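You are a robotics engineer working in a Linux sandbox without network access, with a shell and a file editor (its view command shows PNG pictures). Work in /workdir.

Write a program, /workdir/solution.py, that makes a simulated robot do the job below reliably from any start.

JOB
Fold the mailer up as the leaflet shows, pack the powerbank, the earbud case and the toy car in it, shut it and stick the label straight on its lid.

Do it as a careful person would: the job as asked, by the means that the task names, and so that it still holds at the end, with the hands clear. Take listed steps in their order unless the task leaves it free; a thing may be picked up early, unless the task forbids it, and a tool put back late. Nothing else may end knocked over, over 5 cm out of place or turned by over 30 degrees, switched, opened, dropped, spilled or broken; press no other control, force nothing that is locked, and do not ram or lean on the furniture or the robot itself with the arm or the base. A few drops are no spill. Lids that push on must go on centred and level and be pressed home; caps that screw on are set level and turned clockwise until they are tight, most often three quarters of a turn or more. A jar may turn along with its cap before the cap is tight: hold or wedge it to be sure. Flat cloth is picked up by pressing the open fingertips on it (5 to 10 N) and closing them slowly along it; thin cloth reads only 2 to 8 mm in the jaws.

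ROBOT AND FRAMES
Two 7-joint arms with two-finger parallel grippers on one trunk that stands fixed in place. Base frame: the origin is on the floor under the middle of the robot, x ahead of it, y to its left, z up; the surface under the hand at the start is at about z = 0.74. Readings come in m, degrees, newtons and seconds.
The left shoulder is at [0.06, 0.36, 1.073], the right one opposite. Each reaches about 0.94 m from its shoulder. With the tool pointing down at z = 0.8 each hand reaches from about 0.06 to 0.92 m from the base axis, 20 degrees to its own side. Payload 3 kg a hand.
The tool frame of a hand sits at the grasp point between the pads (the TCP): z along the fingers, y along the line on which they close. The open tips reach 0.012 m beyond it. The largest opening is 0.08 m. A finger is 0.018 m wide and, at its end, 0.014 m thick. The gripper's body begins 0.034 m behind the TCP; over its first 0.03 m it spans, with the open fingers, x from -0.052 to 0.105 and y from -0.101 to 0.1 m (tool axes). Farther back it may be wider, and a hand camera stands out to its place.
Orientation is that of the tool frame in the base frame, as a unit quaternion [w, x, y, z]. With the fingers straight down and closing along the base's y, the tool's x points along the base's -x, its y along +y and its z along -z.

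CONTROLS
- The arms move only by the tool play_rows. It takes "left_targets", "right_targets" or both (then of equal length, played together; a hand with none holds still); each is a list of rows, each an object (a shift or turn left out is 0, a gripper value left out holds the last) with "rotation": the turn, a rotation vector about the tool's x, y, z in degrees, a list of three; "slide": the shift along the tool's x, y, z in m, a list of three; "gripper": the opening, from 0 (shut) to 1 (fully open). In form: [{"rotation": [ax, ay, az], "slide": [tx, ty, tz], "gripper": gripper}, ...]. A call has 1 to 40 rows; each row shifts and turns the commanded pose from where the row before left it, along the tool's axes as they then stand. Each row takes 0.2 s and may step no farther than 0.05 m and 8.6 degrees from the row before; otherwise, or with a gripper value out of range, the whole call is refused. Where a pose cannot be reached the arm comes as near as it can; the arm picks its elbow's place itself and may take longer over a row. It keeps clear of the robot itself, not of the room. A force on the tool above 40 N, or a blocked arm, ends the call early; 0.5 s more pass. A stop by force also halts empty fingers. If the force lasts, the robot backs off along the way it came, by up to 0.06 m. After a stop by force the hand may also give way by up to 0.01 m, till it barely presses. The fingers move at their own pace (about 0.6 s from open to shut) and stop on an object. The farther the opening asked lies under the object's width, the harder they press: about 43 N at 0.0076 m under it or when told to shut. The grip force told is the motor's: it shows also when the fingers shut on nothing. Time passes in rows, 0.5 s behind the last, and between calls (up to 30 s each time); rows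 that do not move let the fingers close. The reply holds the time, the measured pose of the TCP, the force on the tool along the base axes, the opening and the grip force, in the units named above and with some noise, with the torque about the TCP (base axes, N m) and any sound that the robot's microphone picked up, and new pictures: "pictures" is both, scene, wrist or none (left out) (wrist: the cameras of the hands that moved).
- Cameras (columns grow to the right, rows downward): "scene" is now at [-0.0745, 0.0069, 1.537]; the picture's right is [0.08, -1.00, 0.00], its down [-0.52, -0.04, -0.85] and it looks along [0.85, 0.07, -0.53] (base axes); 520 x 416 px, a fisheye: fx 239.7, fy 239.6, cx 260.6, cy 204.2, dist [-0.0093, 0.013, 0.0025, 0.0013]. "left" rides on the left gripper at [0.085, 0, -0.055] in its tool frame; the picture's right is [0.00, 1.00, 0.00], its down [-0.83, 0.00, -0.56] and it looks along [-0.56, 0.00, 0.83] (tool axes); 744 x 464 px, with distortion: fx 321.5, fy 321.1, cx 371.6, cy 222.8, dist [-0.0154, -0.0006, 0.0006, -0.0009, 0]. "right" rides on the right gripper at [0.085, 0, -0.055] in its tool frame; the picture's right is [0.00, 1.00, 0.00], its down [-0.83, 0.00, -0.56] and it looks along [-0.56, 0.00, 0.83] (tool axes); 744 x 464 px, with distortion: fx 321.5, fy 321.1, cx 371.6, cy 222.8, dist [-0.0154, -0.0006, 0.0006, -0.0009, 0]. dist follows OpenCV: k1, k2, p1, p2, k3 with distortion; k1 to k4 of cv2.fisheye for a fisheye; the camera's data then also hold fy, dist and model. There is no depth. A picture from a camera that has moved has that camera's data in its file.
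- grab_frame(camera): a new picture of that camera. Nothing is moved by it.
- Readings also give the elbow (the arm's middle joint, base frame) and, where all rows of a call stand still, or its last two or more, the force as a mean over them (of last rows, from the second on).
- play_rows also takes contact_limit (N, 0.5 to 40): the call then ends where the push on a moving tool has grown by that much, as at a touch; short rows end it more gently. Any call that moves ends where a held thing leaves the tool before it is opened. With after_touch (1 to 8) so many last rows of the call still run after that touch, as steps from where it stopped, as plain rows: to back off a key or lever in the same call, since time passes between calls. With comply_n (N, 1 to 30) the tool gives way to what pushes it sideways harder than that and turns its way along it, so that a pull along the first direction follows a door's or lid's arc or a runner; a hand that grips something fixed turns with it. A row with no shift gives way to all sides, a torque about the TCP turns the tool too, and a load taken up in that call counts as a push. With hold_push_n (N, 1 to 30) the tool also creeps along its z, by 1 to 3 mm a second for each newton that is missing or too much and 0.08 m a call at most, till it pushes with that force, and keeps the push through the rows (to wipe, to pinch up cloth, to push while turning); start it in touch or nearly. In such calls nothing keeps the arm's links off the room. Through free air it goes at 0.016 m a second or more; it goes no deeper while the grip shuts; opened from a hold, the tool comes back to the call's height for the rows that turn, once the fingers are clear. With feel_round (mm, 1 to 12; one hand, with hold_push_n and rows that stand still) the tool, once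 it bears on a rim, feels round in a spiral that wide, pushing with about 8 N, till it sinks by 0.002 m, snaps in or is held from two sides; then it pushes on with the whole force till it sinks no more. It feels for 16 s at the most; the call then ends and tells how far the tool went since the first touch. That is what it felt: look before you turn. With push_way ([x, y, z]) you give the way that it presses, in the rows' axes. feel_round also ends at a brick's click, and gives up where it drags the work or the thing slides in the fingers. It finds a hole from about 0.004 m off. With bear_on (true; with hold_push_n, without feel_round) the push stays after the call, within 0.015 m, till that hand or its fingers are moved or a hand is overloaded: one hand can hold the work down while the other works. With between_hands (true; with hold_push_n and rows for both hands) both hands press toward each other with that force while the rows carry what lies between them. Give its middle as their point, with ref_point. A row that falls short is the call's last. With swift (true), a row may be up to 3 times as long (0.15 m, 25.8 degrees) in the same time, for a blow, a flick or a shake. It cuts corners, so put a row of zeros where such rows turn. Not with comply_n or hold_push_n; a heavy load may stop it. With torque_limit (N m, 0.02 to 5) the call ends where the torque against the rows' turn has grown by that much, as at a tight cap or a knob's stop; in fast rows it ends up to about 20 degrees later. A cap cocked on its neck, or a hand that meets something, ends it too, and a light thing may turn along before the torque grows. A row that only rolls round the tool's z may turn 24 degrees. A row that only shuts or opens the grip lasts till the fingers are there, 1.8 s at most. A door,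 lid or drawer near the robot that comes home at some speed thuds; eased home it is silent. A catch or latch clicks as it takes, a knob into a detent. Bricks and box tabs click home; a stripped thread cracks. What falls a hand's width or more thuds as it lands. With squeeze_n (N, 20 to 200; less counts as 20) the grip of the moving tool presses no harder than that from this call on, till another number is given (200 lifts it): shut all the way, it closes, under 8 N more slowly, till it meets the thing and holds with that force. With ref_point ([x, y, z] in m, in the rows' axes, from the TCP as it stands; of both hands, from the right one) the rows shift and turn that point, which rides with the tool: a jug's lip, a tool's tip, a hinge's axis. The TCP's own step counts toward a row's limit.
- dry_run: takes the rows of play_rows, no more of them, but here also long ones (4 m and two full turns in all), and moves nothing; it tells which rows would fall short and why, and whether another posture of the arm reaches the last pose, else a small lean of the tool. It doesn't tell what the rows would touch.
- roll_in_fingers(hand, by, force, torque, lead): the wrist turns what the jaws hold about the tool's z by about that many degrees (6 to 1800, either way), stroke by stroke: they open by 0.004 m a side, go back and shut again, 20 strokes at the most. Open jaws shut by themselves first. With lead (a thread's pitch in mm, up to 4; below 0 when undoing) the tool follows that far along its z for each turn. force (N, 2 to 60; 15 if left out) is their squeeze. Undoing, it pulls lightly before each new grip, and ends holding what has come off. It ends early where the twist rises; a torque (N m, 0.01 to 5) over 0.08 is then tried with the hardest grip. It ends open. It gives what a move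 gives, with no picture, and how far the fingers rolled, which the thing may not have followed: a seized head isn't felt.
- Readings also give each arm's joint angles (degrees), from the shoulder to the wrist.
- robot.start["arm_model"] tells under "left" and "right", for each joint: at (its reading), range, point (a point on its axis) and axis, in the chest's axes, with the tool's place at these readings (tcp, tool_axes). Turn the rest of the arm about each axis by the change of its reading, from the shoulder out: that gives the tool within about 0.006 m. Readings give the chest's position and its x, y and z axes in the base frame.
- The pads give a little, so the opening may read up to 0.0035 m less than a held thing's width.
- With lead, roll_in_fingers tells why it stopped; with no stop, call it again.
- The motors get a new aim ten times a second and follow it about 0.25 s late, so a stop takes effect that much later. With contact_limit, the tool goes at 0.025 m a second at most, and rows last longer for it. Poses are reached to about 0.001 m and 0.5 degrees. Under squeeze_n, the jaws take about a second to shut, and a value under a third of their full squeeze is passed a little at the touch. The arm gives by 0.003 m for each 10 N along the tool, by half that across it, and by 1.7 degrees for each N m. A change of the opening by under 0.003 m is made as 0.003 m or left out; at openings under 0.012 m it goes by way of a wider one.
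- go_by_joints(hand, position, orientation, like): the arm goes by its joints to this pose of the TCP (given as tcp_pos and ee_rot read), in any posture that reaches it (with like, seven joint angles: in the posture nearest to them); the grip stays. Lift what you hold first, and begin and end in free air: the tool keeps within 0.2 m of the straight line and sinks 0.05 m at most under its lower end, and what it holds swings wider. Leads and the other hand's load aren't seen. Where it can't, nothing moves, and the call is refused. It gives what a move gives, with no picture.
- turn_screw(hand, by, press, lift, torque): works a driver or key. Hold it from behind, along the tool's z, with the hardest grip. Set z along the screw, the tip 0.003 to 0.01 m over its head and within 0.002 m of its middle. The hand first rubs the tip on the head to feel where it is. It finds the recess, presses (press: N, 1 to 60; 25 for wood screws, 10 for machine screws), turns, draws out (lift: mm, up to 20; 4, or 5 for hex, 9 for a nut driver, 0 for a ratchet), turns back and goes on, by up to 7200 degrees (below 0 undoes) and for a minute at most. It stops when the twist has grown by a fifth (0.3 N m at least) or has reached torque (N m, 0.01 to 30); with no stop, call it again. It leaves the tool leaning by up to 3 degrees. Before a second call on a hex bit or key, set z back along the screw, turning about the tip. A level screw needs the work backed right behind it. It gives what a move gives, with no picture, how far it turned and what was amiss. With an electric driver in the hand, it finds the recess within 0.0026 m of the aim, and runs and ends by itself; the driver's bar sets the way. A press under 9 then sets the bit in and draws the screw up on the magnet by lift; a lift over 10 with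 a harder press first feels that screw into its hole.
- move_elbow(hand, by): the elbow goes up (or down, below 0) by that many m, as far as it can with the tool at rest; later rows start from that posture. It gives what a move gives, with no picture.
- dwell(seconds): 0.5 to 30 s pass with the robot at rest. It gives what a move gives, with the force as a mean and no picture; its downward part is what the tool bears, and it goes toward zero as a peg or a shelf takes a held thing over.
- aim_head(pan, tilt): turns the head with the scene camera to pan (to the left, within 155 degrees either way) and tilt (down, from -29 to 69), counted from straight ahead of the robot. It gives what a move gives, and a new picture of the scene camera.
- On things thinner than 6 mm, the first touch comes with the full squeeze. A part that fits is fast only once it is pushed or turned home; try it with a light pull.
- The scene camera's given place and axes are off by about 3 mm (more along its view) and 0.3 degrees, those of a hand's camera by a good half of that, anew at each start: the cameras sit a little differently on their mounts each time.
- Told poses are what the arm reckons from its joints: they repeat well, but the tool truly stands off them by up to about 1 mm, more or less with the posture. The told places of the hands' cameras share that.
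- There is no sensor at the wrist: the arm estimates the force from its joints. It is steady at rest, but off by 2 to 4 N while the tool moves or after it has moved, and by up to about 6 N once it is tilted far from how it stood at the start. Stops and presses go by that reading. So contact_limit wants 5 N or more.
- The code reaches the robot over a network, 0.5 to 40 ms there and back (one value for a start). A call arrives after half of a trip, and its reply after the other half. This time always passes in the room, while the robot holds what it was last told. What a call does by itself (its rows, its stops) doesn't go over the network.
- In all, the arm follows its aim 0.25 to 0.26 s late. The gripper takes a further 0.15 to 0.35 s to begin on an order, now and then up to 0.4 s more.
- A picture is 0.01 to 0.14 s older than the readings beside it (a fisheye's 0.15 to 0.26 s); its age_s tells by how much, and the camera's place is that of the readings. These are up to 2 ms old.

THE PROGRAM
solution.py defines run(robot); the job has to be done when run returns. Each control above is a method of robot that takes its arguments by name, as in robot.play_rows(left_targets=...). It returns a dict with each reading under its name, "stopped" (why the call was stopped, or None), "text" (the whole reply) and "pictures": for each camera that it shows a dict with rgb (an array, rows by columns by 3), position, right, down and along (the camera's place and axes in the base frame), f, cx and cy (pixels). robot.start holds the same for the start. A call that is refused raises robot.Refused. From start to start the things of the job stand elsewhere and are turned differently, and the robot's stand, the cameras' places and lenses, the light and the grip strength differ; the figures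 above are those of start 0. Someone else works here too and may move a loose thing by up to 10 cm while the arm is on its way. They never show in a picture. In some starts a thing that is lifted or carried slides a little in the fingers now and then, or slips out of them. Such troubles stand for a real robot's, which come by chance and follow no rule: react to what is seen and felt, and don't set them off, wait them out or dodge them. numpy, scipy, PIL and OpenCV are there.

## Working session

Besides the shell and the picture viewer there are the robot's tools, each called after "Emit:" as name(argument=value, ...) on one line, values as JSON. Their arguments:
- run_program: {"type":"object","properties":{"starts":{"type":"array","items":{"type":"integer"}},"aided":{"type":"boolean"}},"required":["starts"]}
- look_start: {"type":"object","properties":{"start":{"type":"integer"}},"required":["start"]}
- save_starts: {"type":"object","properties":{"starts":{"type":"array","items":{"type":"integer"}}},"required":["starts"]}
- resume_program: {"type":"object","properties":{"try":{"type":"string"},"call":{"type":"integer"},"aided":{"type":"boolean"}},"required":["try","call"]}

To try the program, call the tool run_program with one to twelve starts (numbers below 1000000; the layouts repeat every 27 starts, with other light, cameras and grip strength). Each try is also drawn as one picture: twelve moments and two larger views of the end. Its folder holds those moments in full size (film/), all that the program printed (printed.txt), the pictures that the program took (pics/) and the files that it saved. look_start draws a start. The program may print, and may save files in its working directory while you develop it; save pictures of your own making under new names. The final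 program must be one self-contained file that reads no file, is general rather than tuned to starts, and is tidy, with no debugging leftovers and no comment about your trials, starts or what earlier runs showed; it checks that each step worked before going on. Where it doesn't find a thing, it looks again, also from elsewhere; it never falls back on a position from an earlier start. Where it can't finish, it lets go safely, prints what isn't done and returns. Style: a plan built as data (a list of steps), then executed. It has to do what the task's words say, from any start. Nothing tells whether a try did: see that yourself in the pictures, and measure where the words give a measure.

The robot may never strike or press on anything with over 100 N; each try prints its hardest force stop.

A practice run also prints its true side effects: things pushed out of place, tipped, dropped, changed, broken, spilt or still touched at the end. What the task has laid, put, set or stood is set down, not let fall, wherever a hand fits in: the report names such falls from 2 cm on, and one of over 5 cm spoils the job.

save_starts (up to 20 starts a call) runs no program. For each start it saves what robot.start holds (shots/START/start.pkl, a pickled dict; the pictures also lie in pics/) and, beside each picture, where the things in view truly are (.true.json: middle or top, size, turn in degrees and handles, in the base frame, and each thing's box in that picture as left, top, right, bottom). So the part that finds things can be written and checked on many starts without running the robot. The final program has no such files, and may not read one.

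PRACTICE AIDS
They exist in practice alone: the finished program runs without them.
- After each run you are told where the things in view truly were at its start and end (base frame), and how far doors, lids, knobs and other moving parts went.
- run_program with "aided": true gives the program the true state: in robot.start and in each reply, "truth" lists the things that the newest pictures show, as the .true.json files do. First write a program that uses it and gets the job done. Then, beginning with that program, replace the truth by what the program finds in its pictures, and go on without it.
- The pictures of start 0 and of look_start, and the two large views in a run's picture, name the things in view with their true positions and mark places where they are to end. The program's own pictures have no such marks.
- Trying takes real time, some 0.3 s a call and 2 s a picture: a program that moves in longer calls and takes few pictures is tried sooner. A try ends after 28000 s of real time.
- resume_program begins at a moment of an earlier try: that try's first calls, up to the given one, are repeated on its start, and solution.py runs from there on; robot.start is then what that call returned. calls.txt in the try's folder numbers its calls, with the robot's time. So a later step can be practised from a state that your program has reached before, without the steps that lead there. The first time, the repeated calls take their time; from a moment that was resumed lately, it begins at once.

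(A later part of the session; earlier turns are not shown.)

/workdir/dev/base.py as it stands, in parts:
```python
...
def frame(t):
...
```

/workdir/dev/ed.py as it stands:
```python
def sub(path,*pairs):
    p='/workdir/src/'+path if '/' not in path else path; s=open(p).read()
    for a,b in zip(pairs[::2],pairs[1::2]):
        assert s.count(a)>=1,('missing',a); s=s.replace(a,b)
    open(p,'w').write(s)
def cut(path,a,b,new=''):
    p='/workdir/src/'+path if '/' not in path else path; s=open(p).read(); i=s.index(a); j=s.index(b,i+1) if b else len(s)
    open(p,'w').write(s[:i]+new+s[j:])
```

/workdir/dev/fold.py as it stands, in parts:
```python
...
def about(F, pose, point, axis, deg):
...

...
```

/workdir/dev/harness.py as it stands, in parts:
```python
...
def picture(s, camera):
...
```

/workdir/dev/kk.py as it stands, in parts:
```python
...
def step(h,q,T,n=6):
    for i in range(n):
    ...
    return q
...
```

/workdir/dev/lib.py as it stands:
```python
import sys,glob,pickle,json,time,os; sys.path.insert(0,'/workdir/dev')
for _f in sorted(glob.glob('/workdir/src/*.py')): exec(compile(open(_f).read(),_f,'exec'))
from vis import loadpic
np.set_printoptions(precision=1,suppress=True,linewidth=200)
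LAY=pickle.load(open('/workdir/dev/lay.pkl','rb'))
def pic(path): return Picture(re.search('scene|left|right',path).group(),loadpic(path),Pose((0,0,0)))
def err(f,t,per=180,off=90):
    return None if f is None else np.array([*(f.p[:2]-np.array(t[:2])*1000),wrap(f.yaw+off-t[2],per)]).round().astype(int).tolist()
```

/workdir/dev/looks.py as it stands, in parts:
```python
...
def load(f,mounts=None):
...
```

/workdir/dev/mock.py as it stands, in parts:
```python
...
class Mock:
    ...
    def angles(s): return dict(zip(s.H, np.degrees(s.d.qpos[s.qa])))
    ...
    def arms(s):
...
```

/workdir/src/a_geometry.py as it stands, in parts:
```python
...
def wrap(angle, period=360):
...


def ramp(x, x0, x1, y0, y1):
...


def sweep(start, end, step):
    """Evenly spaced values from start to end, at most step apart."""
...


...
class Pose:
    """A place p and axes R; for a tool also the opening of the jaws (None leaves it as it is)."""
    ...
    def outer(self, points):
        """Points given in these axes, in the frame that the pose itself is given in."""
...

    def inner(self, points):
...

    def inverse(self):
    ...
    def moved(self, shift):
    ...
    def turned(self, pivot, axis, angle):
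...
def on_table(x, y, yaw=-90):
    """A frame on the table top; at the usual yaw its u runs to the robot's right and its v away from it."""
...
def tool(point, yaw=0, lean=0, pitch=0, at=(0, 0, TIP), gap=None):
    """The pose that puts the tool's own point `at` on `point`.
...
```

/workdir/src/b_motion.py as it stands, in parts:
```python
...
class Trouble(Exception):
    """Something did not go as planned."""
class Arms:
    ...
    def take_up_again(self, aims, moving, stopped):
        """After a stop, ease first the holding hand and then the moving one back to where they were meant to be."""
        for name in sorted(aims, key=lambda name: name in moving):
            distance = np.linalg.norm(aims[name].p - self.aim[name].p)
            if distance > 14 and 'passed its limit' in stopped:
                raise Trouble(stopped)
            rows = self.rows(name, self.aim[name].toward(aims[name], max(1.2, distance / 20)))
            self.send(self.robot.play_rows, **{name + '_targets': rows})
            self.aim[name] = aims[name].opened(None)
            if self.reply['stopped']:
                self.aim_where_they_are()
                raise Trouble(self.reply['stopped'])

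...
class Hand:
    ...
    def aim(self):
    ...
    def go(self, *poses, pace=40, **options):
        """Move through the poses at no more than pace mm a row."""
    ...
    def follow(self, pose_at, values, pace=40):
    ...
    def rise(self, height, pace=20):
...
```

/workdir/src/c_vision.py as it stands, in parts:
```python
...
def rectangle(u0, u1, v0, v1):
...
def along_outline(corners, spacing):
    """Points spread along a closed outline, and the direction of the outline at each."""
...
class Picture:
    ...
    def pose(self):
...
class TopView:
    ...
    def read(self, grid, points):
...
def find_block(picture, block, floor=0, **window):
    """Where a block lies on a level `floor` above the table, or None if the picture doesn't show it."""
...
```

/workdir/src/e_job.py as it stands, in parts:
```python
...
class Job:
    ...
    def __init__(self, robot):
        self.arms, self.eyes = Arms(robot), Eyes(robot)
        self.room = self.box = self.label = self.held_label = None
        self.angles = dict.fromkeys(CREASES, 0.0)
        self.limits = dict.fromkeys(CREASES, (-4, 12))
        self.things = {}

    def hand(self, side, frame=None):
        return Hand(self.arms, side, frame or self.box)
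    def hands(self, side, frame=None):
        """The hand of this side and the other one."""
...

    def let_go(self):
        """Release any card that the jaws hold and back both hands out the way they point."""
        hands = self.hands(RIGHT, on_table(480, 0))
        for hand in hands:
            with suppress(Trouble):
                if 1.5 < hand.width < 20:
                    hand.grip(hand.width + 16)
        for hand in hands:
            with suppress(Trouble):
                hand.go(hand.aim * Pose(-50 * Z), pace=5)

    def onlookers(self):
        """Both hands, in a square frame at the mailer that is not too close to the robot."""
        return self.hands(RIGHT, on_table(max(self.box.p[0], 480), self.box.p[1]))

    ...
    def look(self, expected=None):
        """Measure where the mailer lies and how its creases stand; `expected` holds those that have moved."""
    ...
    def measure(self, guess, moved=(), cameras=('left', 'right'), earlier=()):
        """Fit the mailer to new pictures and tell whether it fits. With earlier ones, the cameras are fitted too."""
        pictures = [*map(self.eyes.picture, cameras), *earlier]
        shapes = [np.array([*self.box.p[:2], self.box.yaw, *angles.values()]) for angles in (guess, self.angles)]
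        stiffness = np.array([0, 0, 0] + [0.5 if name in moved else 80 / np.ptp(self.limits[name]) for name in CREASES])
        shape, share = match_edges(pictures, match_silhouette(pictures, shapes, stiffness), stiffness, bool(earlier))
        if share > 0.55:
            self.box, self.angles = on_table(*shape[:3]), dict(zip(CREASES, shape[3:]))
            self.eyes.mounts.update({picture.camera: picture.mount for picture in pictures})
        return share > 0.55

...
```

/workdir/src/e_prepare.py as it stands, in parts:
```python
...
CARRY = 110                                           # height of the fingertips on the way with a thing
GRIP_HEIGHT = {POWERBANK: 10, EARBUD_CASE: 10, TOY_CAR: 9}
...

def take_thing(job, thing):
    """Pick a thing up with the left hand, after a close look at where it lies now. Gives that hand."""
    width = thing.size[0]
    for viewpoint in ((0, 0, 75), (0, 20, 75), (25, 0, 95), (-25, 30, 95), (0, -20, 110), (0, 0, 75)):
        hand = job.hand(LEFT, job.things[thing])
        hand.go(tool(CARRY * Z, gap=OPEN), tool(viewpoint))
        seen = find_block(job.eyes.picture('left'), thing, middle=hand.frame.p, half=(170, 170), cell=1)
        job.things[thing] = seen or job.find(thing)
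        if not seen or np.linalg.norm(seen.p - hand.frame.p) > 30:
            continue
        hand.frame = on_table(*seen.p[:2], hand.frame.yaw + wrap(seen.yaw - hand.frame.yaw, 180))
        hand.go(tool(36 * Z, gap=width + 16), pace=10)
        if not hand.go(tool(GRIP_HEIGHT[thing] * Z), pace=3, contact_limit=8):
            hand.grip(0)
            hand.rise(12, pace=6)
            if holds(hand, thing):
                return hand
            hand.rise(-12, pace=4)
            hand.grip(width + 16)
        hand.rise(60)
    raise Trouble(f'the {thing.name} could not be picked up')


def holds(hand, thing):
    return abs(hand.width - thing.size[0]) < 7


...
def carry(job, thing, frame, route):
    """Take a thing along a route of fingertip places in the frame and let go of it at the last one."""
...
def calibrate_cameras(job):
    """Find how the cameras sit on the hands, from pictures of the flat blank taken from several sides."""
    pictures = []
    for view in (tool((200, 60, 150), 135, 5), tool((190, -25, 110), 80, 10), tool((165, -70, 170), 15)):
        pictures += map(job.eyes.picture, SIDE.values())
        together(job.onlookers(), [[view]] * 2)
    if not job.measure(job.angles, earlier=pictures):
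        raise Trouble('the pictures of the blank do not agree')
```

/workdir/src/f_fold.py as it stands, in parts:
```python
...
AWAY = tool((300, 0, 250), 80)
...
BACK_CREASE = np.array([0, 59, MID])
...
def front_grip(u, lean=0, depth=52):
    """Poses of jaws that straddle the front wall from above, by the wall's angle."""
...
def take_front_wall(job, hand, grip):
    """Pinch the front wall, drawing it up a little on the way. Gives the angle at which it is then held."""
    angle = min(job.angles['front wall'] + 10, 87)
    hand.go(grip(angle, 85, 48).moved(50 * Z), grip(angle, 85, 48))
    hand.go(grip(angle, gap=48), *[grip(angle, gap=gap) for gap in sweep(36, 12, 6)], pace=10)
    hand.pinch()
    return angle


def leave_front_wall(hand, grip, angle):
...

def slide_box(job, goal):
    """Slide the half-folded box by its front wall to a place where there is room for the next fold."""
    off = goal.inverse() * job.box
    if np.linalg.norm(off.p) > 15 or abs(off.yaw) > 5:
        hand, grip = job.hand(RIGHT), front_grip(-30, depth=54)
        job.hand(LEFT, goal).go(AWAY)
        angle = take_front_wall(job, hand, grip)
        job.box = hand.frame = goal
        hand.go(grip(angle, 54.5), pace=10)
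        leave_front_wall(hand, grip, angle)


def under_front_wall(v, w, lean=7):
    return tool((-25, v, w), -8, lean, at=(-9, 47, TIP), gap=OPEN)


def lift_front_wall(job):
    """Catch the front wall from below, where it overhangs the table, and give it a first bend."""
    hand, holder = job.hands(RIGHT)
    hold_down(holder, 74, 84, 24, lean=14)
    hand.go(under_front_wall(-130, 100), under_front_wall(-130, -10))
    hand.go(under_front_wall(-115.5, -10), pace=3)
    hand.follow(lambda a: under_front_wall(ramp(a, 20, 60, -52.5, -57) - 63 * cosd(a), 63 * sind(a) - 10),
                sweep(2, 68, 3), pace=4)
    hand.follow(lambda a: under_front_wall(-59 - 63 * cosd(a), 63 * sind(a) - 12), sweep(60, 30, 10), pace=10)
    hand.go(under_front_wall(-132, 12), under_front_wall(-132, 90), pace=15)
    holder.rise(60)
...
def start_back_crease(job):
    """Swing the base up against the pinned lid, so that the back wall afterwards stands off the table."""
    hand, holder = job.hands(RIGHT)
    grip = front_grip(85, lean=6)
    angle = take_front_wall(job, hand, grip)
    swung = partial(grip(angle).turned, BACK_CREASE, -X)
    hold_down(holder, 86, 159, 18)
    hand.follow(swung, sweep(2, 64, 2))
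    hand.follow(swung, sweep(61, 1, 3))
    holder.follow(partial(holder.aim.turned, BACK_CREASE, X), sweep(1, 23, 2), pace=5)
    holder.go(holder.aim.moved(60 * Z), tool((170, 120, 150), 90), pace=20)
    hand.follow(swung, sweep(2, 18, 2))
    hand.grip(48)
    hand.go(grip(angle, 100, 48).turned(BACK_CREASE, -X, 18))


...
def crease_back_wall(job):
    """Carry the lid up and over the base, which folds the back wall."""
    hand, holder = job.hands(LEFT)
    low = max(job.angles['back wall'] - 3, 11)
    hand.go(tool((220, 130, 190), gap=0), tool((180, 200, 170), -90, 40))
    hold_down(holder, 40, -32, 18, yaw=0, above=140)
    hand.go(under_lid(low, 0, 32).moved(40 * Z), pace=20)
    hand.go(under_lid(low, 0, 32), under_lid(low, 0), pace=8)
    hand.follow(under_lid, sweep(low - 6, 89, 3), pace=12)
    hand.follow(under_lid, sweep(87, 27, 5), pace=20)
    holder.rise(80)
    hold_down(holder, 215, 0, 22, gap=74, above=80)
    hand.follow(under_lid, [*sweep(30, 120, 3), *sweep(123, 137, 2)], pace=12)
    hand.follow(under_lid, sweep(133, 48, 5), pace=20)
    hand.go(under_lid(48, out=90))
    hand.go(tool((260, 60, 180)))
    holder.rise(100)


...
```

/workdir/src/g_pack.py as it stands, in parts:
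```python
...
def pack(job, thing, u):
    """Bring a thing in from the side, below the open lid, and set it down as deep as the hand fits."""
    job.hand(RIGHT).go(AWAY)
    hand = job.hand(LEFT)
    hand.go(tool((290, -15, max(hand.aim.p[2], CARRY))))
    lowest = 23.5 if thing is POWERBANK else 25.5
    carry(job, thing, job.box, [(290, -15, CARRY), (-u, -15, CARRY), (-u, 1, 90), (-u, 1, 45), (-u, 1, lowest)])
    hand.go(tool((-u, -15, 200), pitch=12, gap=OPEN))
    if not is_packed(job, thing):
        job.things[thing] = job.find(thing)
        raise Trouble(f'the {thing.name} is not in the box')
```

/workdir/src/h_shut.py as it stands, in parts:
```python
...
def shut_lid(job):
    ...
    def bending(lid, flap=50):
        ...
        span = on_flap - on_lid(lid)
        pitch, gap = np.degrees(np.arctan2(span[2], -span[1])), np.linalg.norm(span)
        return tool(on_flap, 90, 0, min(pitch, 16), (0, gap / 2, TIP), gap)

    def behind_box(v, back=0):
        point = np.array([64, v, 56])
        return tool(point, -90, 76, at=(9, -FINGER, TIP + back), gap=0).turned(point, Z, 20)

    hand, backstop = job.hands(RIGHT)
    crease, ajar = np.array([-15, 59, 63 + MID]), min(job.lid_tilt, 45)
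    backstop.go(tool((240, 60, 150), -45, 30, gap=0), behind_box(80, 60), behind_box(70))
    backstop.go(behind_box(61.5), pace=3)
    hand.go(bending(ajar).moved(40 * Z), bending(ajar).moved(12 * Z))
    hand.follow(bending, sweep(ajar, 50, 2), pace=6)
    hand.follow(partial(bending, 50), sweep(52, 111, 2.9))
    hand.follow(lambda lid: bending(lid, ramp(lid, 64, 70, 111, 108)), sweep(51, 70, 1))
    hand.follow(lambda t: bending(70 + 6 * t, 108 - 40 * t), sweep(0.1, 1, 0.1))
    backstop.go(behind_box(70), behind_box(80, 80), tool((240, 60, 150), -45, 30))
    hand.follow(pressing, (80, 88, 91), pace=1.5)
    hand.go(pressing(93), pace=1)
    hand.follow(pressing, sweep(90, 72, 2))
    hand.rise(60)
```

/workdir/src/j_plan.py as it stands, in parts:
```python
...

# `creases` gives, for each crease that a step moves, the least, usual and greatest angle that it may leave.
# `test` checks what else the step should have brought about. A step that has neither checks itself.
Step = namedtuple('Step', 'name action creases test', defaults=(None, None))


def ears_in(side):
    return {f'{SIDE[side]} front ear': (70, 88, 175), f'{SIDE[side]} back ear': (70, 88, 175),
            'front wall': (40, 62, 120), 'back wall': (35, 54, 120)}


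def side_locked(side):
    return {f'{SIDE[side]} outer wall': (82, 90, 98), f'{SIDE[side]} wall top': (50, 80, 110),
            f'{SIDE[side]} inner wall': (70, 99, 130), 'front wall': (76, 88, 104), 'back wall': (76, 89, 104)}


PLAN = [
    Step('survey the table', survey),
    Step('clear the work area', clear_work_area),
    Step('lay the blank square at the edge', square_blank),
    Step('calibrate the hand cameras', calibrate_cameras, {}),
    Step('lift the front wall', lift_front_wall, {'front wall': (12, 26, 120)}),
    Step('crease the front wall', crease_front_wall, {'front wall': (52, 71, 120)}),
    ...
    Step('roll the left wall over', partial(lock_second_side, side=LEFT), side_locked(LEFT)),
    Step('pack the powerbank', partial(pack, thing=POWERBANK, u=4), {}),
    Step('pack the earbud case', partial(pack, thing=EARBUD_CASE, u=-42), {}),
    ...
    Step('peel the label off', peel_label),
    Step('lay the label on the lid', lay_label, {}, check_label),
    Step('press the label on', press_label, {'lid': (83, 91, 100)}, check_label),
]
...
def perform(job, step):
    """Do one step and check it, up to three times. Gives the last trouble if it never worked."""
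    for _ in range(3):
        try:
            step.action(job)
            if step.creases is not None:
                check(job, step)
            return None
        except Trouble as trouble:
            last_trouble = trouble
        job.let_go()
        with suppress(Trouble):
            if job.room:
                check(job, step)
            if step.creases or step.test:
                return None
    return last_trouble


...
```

```bash
cd /workdir && python3 - <<'EOF'
import pickle,numpy as np,re
for s in (0,1,3,5,7,9,16,22,24,26):
    log=open(f'runs/064_start{s}/log.txt').read(); clicks=[int(x) for x in re.findall(r'! (\d+) play_rows \[.heard: click',log)]
    T={n:(st,r) for n,st,r in pickle.load(open(f'runs/064_start{s}/trace.pkl','rb'))}
    for c in clicks:
        h='right' if 'right' in T[c][0] else 'left'
        print(s,h[0],c,*['| %d rows w%.1f f%.0f g%.0f'%(len(T[n][1]['call'][1].get(h+'_targets',[])),T[n][1][h+'_tcp_pos'][2]*1000-740,T[n][1][h+'_ft_force'][2],T[n][1][h+'_grip_force']) for n in range(c-3,c+2)])
EOF
ls runs/064_start5/pics | grep left.png | awk -F_ '$1>380 && $1<420' | head
```

```text
0 r 208 | 14 rows w37.0 f1 g17 | 1 rows w37.0 f1 g43 | 1 rows w37.0 f1 g5 | 15 rows w32.5 f14 g6 | 1 rows w32.5 f-0 g0
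0 l 230 | 14 rows w36.5 f4 g14 | 1 rows w36.5 f4 g43 | 1 rows w36.9 f-0 g6 | 15 rows w32.9 f18 g6 | 1 rows w33.5 f1 g0
1 r 219 | 14 rows w35.4 f3 g9 | 1 rows w35.4 f1 g28 | 1 rows w35.4 f1 g3 | 15 rows w32.7 f20 g4 | 1 rows w32.9 f2 g0
1 l 241 | 14 rows w35.6 f4 g9 | 1 rows w35.5 f1 g27 | 1 rows w35.6 f1 g2 | 15 rows w31.8 f21 g4 | 1 rows w32.3 f2 g0
3 r 231 | 1 rows w35.3 f-0 g29 | 1 rows w35.3 f-0 g4 | 15 rows w34.4 f21 g8 | 12 rows w33.4 f20 g9 | 1 rows w33.7 f-1 g0
3 l 253 | 14 rows w37.0 f4 g13 | 1 rows w36.9 f5 g29 | 1 rows w37.0 f-1 g4 | 15 rows w33.1 f18 g5 | 1 rows w33.6 f0 g0
5 r 265 | 1 rows w35.0 f-1 g23 | 1 rows w35.0 f-1 g2 | 15 rows w33.3 f20 g4 | 12 rows w32.9 f18 g6 | 1 rows w33.0 f-1 g0
5 l 287 | 14 rows w36.3 f2 g10 | 1 rows w36.2 f3 g21 | 1 rows w36.1 f-2 g3 | 15 rows w31.9 f18 g5 | 1 rows w32.4 f-1 g0
7 r 257 | 14 rows w35.3 f4 g7 | 1 rows w35.3 f2 g35 | 1 rows w35.3 f4 g4 | 15 rows w32.7 f22 g5 | 1 rows w32.9 f2 g0
7 l 279 | 14 rows w35.6 f2 g6 | 1 rows w35.5 f2 g35 | 1 rows w35.4 f2 g4 | 15 rows w31.8 f19 g5 | 1 rows w32.3 f-0 g0
9 r 237 | 14 rows w35.4 f-1 g9 | 1 rows w35.3 f-1 g35 | 1 rows w35.4 f-1 g4 | 15 rows w33.1 f22 g5 | 1 rows w33.3 f1 g0
9 l 259 | 14 rows w37.4 f4 g11 | 1 rows w37.4 f4 g35 | 1 rows w37.4 f-0 g4 | 15 rows w32.2 f17 g5 | 1 rows w32.7 f1 g0
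16 r 240 | 14 rows w36.3 f0 g18 | 1 rows w36.3 f1 g39 | 1 rows w36.3 f-2 g4 | 15 rows w32.7 f16 g6 | 1 rows w32.9 f-1 g0
16 l 262 | 14 rows w38.3 f4 g21 | 1 rows w38.3 f4 g39 | 1 rows w38.3 f-1 g5 | 15 rows w33.0 f16 g5 | 1 rows w33.5 f0 g0
22 r 242 | 14 rows w35.3 f1 g7 | 1 rows w35.3 f1 g38 | 1 rows w35.3 f2 g4 | 15 rows w32.8 f21 g5 | 1 rows w32.9 f6 g0
22 l 264 | 14 rows w34.9 f-0 g13 | 1 rows w34.8 f-1 g38 | 1 rows w34.8 f-2 g4 | 15 rows w31.8 f19 g5 | 1 rows w32.5 f-0 g0
24 r 253 | 14 rows w35.9 f2 g5 | 1 rows w35.8 f3 g25 | 1 rows w35.6 f3 g3 | 15 rows w32.3 f20 g4 | 1 rows w32.5 f1 g0
24 l 275 | 14 rows w36.5 f2 g9 | 1 rows w36.4 f3 g25 | 1 rows w36.4 f-0 g3 | 15 rows w31.7 f20 g3 | 1 rows w32.3 f1 g0
26 r 232 | 14 rows w35.8 f1 g14 | 1 rows w35.8 f2 g32 | 1 rows w35.6 f1 g4 | 15 rows w32.5 f17 g6 | 1 rows w32.7 f-0 g0
26 l 253 | 14 rows w35.5 f1 g9 | 1 rows w35.5 f5 g32 | 1 rows w35.2 f1 g4 | 15 rows w32.1 f18 g6 | 1 rows w32.7 f-1 g0
383_left.png
398_left.png
400_left.png
405_left.png
```

```bash
cd /workdir && python3 - <<'EOF'
import cv2,numpy as np,glob
fs=['runs/064_start5/pics/%d_left.png'%n for n in (398,400,405)]
cv2.imwrite('v/a.png',np.hstack([cv2.resize(cv2.imread(f),None,fx=.6,fy=.6) for f in fs]))
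EOF
cd dev; cat > t.py <<'EOF'
from lib import *
for n,m in ((398,(529,423)),(400,(596,445)),(405,(596,445))):
    p=pic('/workdir/runs/064_start5/pics/%d_left.png'%n); f=find_block(p,POWERBANK,middle=m,half=(170,170),cell=1); print(n,f and (f.p,f.yaw))
EOF
python3 t.py; cd ..; ./tr 064_start5 300-306
```

```text
398 None
400 None
405 None
# 064_start5
300 L[529.3 422.9 20.3] f[3 -1 -0] w52 R[527.1 -280.6 261.7] f[1 -1 -1] w80
301 L[529.3 422.9 20.2] f[3 -2 -0] w0 R[527.2 -280.6 261.7] f[2 -1 -1] w80
302 L[529.4 423.1 32.1] f[2 0 0] w0 R[527.2 -280.6 261.7] f[1 -0 -2] w80
303 L[528.8 423.5 20.1] f[1 -2 -0] w0 R[527.2 -280.7 261.7] f[1 -1 -2] w80
304 L[528.9 423.2 20.2] f[1 -2 -0] w52 R[527.2 -280.6 261.7] f[1 -0 -2] w80
305 L[528.6 423.6 79.5] f[3 -0 -3] w52 R[527.3 -280.5 261.7] f[0 -1 -0] w80
306 L[548.5 423.3 85.5] f[1 -2 -1] w80 R[526.8 -280.6 261.8] f[2 -0 0] w80
```

View /workdir/v/a.png

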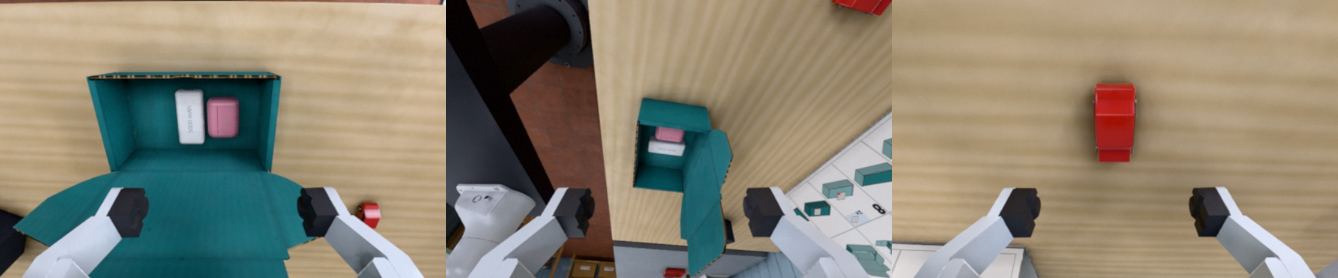

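```bash
cd /workdir/dev; cat > t.py <<'EOF'
from lib import *
ims=[]
for f in sorted(glob.glob('/workdir/runs/064_start5/pics/3*_left.png')):
    p=pic(f)
    if p.pose.p[1]>380 and p.pose.p[2]<930:
        b=find_block(p,POWERBANK,middle=(570,440),half=(170,170),cell=1); print(f[-12:],p.pose.p,b and (b.p,b.yaw)); ims.append(cv2.resize(cv2.imread(f),None,fx=.5,fy=.5))
cv2.imwrite('/workdir/v/a.png',np.hstack(ims[:4]))
EOF
python3 t.py
```

```text
345_left.png [444.  424.3 880.9] (array([527.7, 424.2, 740. ]), np.float64(-90.0))
354_left.png [463.7 424.3 881.2] (array([600.8, 447.5, 740. ]), np.float64(-89.0))
356_left.png [516.  470.2 901.1] (array([596.7, 445. , 740. ]), np.float64(-89.0))
362_left.png [542.3 419.2 902.5] (array([595.8, 447.3, 740. ]), np.float64(-89.0))
383_left.png [546.3 383.8 882.3] None
```

View /workdir/v/a.png

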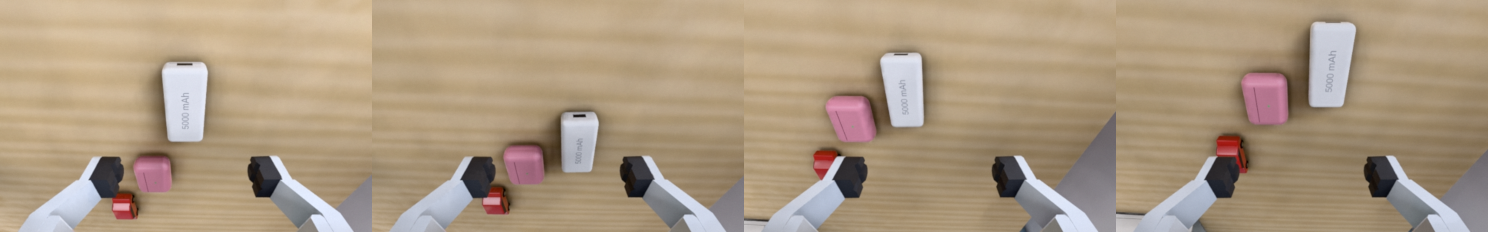

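```bash
cd /workdir/dev && cat > t.py <<'EOF'
from ed import *
sub('b_motion.py',"if distance > 14 and 'passed its limit' in stopped:","if distance > 14 and f'({name} hand): the force' in stopped:")
cut('e_job.py','    def let_go','    def onlookers','''    def let_go(self):
        """Release any card that the jaws hold and back out the way they point; the hand that pins it down goes last."""
        for hand in sorted(self.hands(RIGHT, on_table(480, 0)), key=lambda hand: -hand.aim.p[2]):
            with suppress(Trouble):
                if 1.5 < hand.width < 20:
                    hand.grip(hand.width + 16)
                hand.go(hand.aim * Pose(-50 * Z), pace=5)

''')
sub('e_job.py','''        self.things = {}
''','''        self.things = {}
        self.least_share = 0.3    # of the mailer's edges that have to fit; more once the cameras are calibrated
''','if share > 0.55:','if share > self.least_share:','return share > 0.55','return share > self.least_share')
sub('e_prepare.py','''    if not job.measure(job.angles, earlier=pictures):''','''    job.least_share = 0.5
    if not job.measure(job.angles, earlier=pictures):''')
cut('f_fold.py','def slide_box','def under_front_wall','''def slide_box(job, goal):
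    """Slide the half-folded box by its front wall, unless it lies near the goal already."""
    for _ in range(3):
        off = goal.inverse() * job.box
        if np.linalg.norm(off.p) < 18 and abs(off.yaw) < 5:
            return
        tipped = Pose((0, 0, 0)).turned(BACK_CREASE, -X, job.angles['base'])
        hand, grip = job.hand(RIGHT, job.box * tipped), front_grip(-30, depth=54)
        job.hand(LEFT, goal).go(AWAY)
        angle = take_front_wall(job, hand, grip)
        job.box, hand.frame = goal, goal * tipped
        hand.go(grip(angle, 54.5), pace=10)
        leave_front_wall(hand, grip, angle)
        job.look()
    raise Trouble('the box does not follow the hand')


def make_room_behind(job):
    slide_box(job, job.room.for_back_fold)


def make_room_beside(job):
    slide_box(job, job.room.for_work)


''')
sub('f_fold.py','''    angle = min(job.angles['front wall'] + 10, 87)
''','''    angle = min(job.angles['front wall'] + 10, 87)
    if angle < 55:
        raise Trouble('the front wall has sunk too low to be gripped')
''','hand.follow(swung, sweep(61, 1, 3))','hand.follow(swung, [*sweep(61, 10, 3), *sweep(8.5, 2.5, 1.5)])',
'sweep(low - 6, 89, 3)','sweep(low - 6, 74, 3)','sweep(87, 27, 5)','sweep(71, 26, 5)')
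cut('h_shut.py','    hand, backstop = job.hands(RIGHT)','    backstop.go(behind_box(70), behind_box(80, 80)','''    hand, backstop = job.hands(RIGHT)
    crease, ajar = np.array([-15, 59, 63 + MID]), min(job.lid_tilt, 64)
    low = max(ajar, 50)
    backstop.go(tool((240, 60, 150), -45, 30, gap=0), behind_box(80, 60), behind_box(70))
    backstop.go(behind_box(59), pace=3)
    hand.go(bending(ajar).moved(40 * Z), bending(ajar).moved(12 * Z))
    hand.follow(bending, sweep(ajar, low, 2), pace=6)
    hand.follow(lambda flap: bending(ramp(flap, 75, 95, low, 50), flap), sweep(52, 111, 2.9))
    for flap in (114, 120, 126):
        hand.go(bending(50, flap), pace=2)
        if not hand.go(*[bending(lid, flap) for lid in sweep(51, 66, 1)], contact_limit=10):
            break
    else:
        raise Trouble('the flap keeps landing on the front wall')
    hand.go(bending(70, 108), pace=2)
    hand.follow(lambda t: bending(70 + 6 * t, 108 - 40 * t), sweep(0.1, 1, 0.1))
''')
cut('j_plan.py','# `creases` gives','def ears_in','''# `creases` gives, for each crease that a step moves, the least, usual and greatest angle that it may leave.
# `place` brings the mailer to where the step needs it. `test` checks what else the step should have brought
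# about. A step with neither creases nor a test checks itself.
Step = namedtuple('Step', 'name action creases place test', defaults=(None, None, None))


''')
cut('j_plan.py',"    Step('lift the front wall'","    Step('pack the powerbank'",'''    Step('lift the front wall', lift_front_wall, {'front wall': (12, 26, 120)}, square_blank),
    Step('crease the front wall', crease_front_wall, {'front wall': (52, 71, 120)}),
    Step('start the back crease', start_back_crease, {'back wall': (8, 16, 120), 'base': (-4, 16, 60)}, make_room_behind),
    Step('crease the back wall', crease_back_wall, {'back wall': (48, 66, 120), 'base': (-4, 0, 4)}, make_room_behind),
    Step('fold the right ears in', partial(crease_ears, side=RIGHT), ears_in(RIGHT), make_room_beside),
    Step('fold the left ears in', partial(crease_ears, side=LEFT), ears_in(LEFT), make_room_beside),
    Step('crease the right wall', partial(crease_side_wall, side=RIGHT), side_creased(RIGHT), make_room_beside),
    Step('roll the right wall over', partial(lock_first_side, side=RIGHT), side_locked(RIGHT), make_room_beside),
    Step('roll the left wall over', partial(lock_second_side, side=LEFT), side_locked(LEFT), make_room_beside),
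''')
sub('j_plan.py','def side_locked(side):','''def side_creased(side):
    return {f'{SIDE[side]} outer wall': (22, 40, 96)}


def side_locked(side):''','lay_label, {}, check_label)','lay_label, {}, test=check_label)',"(83, 91, 100)}, check_label)","(83, 91, 100)}, test=check_label)")
EOF
python3 t.py; cd ..; grep -h "FW=" runs/064_start*/log.txt | grep "RBE=" | grep -v "ROW=[89]" | sed 's/.* BW=\([0-9]*\).* FW=\([0-9]*\).*/\1 \2/' | awk '{b=b" "$1; f=f" "$2} END{print b; print f}'; ./build vision=1 truth=0 from=064_start0:351 plan="PLAN[:]=steps('shut','shut')"
```

```text
 54 51 53 52 50 52 54 51 53 53 53 54 53 50 53 50 49 51 55 51 53 55 51 53 52 52 54 51 52 53
 61 57 72 64 58 73 62 58 72 59 57 73 61 57 72 61 57 72 60 58 73 60 58 73 62 58 73 63 59 73
```

```bash
cd /workdir/dev && cat > t.py <<'EOF'
from ed import *
sub('j_plan.py','''        try:
            step.action(job)
''','''        try:
            if step.place:
                step.place(job)
            step.action(job)
''')
cut('e_prepare.py','def take_thing','def holds','''def shift_to_free(job, thing, frame):
    """How far a thing has to go along its length for the fingers to fit between it and its neighbours."""
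    def is_free(half, v0, v1):
        points = frame.outer(along_outline(rectangle(-half, half, v0, v1), 4)[0])
        return points[:, 0].min() > job.room.edge and not any(
            (abs(place.inner(points)) < np.array(other.size) / 2 + 1).all(1).any()
            for other, place in job.things.items() if other != thing)

    half_width, half_length = np.array(thing.size[:2]) / 2
    for shift in (0, 25, -25, 45, -45, 65, -65):
        ahead = np.sign(shift)
        if is_free(half_width + 8 + FINGER, shift - 9, shift + 9) and is_free(
                half_width, -ahead * (half_length + 25), ahead * half_length + shift):
            return shift + 6 * ahead
    return 0


def nudge(hand, thing, shift):
    """Push a thing along its length with the shut fingers."""
    behind = -np.sign(shift) * (thing.size[1] / 2 + 9)
    hand.go(tool((0, 1.15 * behind, 36), gap=0), pace=10)
    hand.go(tool((0, 1.15 * behind, 6)), tool((0, behind + shift, 6)), pace=4, contact_limit=8)
    hand.rise(60)


def take_thing(job, thing):
    """Pick a thing up with the left hand, after a close look at where it lies now. Gives that hand."""
    width = thing.size[0]
    for viewpoint in 2 * ((0, 0, 75), (0, 20, 75), (25, 0, 95), (-25, 30, 95), (0, -20, 110)):
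        hand = job.hand(LEFT, job.things[thing])
        hand.go(tool(CARRY * Z, gap=OPEN), tool(viewpoint))
        find = partial(find_block, job.eyes.picture('left'), middle=hand.frame.p, half=(170, 170), cell=1)
        seen = find(thing)
        job.things = {other: find(other) or frame for other, frame in job.things.items()}
        job.things[thing] = seen or job.find(thing)
        if not seen or np.linalg.norm(seen.p - hand.frame.p) > 30:
            continue
        hand.frame = on_table(*seen.p[:2], hand.frame.yaw + wrap(seen.yaw - hand.frame.yaw, 180))
        shift = shift_to_free(job, thing, hand.frame)
        if shift:
            nudge(hand, thing, shift)
            job.things[thing] = hand.frame * Pose(shift * Y)
            continue
        hand.go(tool(36 * Z, gap=width + 16), pace=10)
        if not hand.go(tool(GRIP_HEIGHT[thing] * Z), pace=3, contact_limit=8):
            hand.grip(0)
            hand.rise(12, pace=6)
            if holds(hand, thing):
                return hand
            hand.rise(-12, pace=4)
            hand.grip(width + 16)
        hand.rise(60)
    raise Trouble(f'the {thing.name} could not be picked up')


''')
sub('g_pack.py','''        raise Trouble(f'the {thing.name} is not in the box')
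''','''        raise Trouble(f'the {thing.name} is not in the box')
    job.things[thing] = job.box * Pose(u * X)
''')
EOF
python3 t.py; cat > x.py <<'EOF'

def trial(job):
    a, b, c = POWERBANK, EARBUD_CASE, TOY_CAR
    def put(t, f):
        carry(job, t, f, [(0, 0, 48), (0, 0, 24), (0, 0, GRIP_HEIGHT[t] + 1)]); job.things[t] = f
    f = on_table(560, 540)
    put(a, f)
    for t, side in ((b, 1), (c, -1)):
        g = f * Pose((side * (18 + t.size[0] / 2 + 8), -75, 0)); put(t, g); nudge(job.hand(LEFT, g), t, 75); job.things[t] = g * Pose(75 * Y)
    log('packed tight', job.arms.robot.n)
    for t, f in ((b, on_table(470, 640)), (a, on_table(600, 680)), (c, on_table(720, 640))):
        put(t, f); log(t.name, job.arms.robot.n)
_nudge = nudge
def nudge(hand, thing, shift): log('nudge', thing.name, shift); _nudge(hand, thing, shift)
PLAN[1:] = [Step('trial', trial)]
EOF
cd ..; ./build vision=1 truth=0 extra=dev/x.py
```

```text
(no output)
```

Emit:
run_program(starts=[3], aided=true)

```text
start 3: the program ran to its end; ended at 147 s after 91 calls; force stops 0; side effects: none; picture: runs/067_start3/film.png
truly, at the start (base frame, m): mailer middle [0.621, -0.031, 0.741], turned -46.0 degrees; powerbank middle [0.613, 0.23, 0.75], turned 44.0 degrees; mailer inside top [0.624, -0.029, 0.743], turned -46.0 degrees; earbud case middle [0.485, 0.273, 0.751], turned -154.0 degrees; toy car middle [0.556, 0.36, 0.752], turned -48.0 degrees; label middle [0.624, -0.397, 0.815], turned -60.0 degrees; mailer front wall middle [0.556, -0.094, 0.741], turned to 0.0 degrees (shut 90.0, open 0.0); mailer left inner wall middle [0.479, 0.116, 0.741], turned to 0.0 degrees (shut 90.0, open 0.0); mailer left wall top middle [0.503, 0.091, 0.741], turned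 to 0.0 degrees (shut 90.0, open 0.0); mailer right front ear middle [0.644, -0.184, 0.741], turned to -0.0 degrees (shut 90.0, open 0.0); mailer left back ear middle [0.598, 0.121, 0.741], turned to 0.0 degrees (shut 90.0, open 0.0); mailer left outer wall middle [0.527, 0.066, 0.741], turned to -0.0 degrees (shut 90.0, open 0.0); mailer left front ear middle [0.469, -0.002, 0.741], turned to -0.0 degrees (shut 90.0, open 0.0); mailer left lid wing middle [0.671, 0.176, 0.741], turned to 0.0 degrees (shut 90.0, open 0.0); label feeder middle [0.658, -0.377, 0.777], turned -60.0 degrees; mailer right outer wall middle [0.714, -0.129, 0.741], turned to -0.0 degrees (shut 90.0, open 0.0)
truly, at the end (base frame, m): mailer middle [0.621, -0.031, 0.741], turned -46.0 degrees; powerbank middle [0.596, 0.68, 0.75], turned 1.0 degrees; mailer inside top [0.624, -0.029, 0.743], turned -46.0 degrees; earbud case middle [0.467, 0.641, 0.751], turned -180.0 degrees; toy car middle [0.719, 0.64, 0.752], turned 1.0 degrees; label middle [0.624, -0.397, 0.815], turned -60.0 degrees; label feeder middle [0.658, -0.377, 0.777], turned -60.0 degrees
truly, parts that move: mailer front wall turns from 90 (shut) to 0 (open) degrees: 0 at the start, 0 to 0 on the way, 0 at the end; mailer left inner wall turns from 90 (shut) to 0 (open) degrees: 0 at the start, 0 to 0 on the way, 0 at the end; mailer left wall top turns from 90 (shut) to 0 (open) degrees: 0 at the start, 0 to 0 on the way, 0 at the end; mailer right front ear turns from 90 (shut) to 0 (open) degrees: -0 at the start, -0 to -0 on the way, -0 at the end; mailer left back ear turns from 90 (shut) to 0 (open) degrees: 0 at the start, 0 to 0 on the way, 0 at the end; mailer left outer wall turns from 90 (shut) to 0 (open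) degrees: -0 at the start, -0 to -0 on the way, -0 at the end; mailer left front ear turns from 90 (shut) to 0 (open) degrees: -0 at the start, -0 to -0 on the way, -0 at the end; mailer left lid wing turns from 90 (shut) to 0 (open) degrees: 0 at the start, 0 to 0 on the way, 0 at the end
solution.py:312: RuntimeWarning: invalid value encountered in divide
  ways += [(b - a) / length] * count
```

```bash
cd /workdir && ./logs 20 200; ./sheet left 9 100 644 0 400 0.6 5
```

```text
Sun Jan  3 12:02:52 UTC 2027
#### 067_start3
== survey the table call 0 t0
    edge 368.0 [458.  18.] [482.  42.] [520.  18.] [628. -36.] -46
== trial call 3 t2
nudge earbud case 75
nudge toy car 75
packed tight 45
nudge earbud case 71
earbud case 62
nudge powerbank -51
powerbank 79
toy car 91
END
solution.py:312: RuntimeWarning: invalid value encountered in divide
  ways += [(b - a) / length] * count
```

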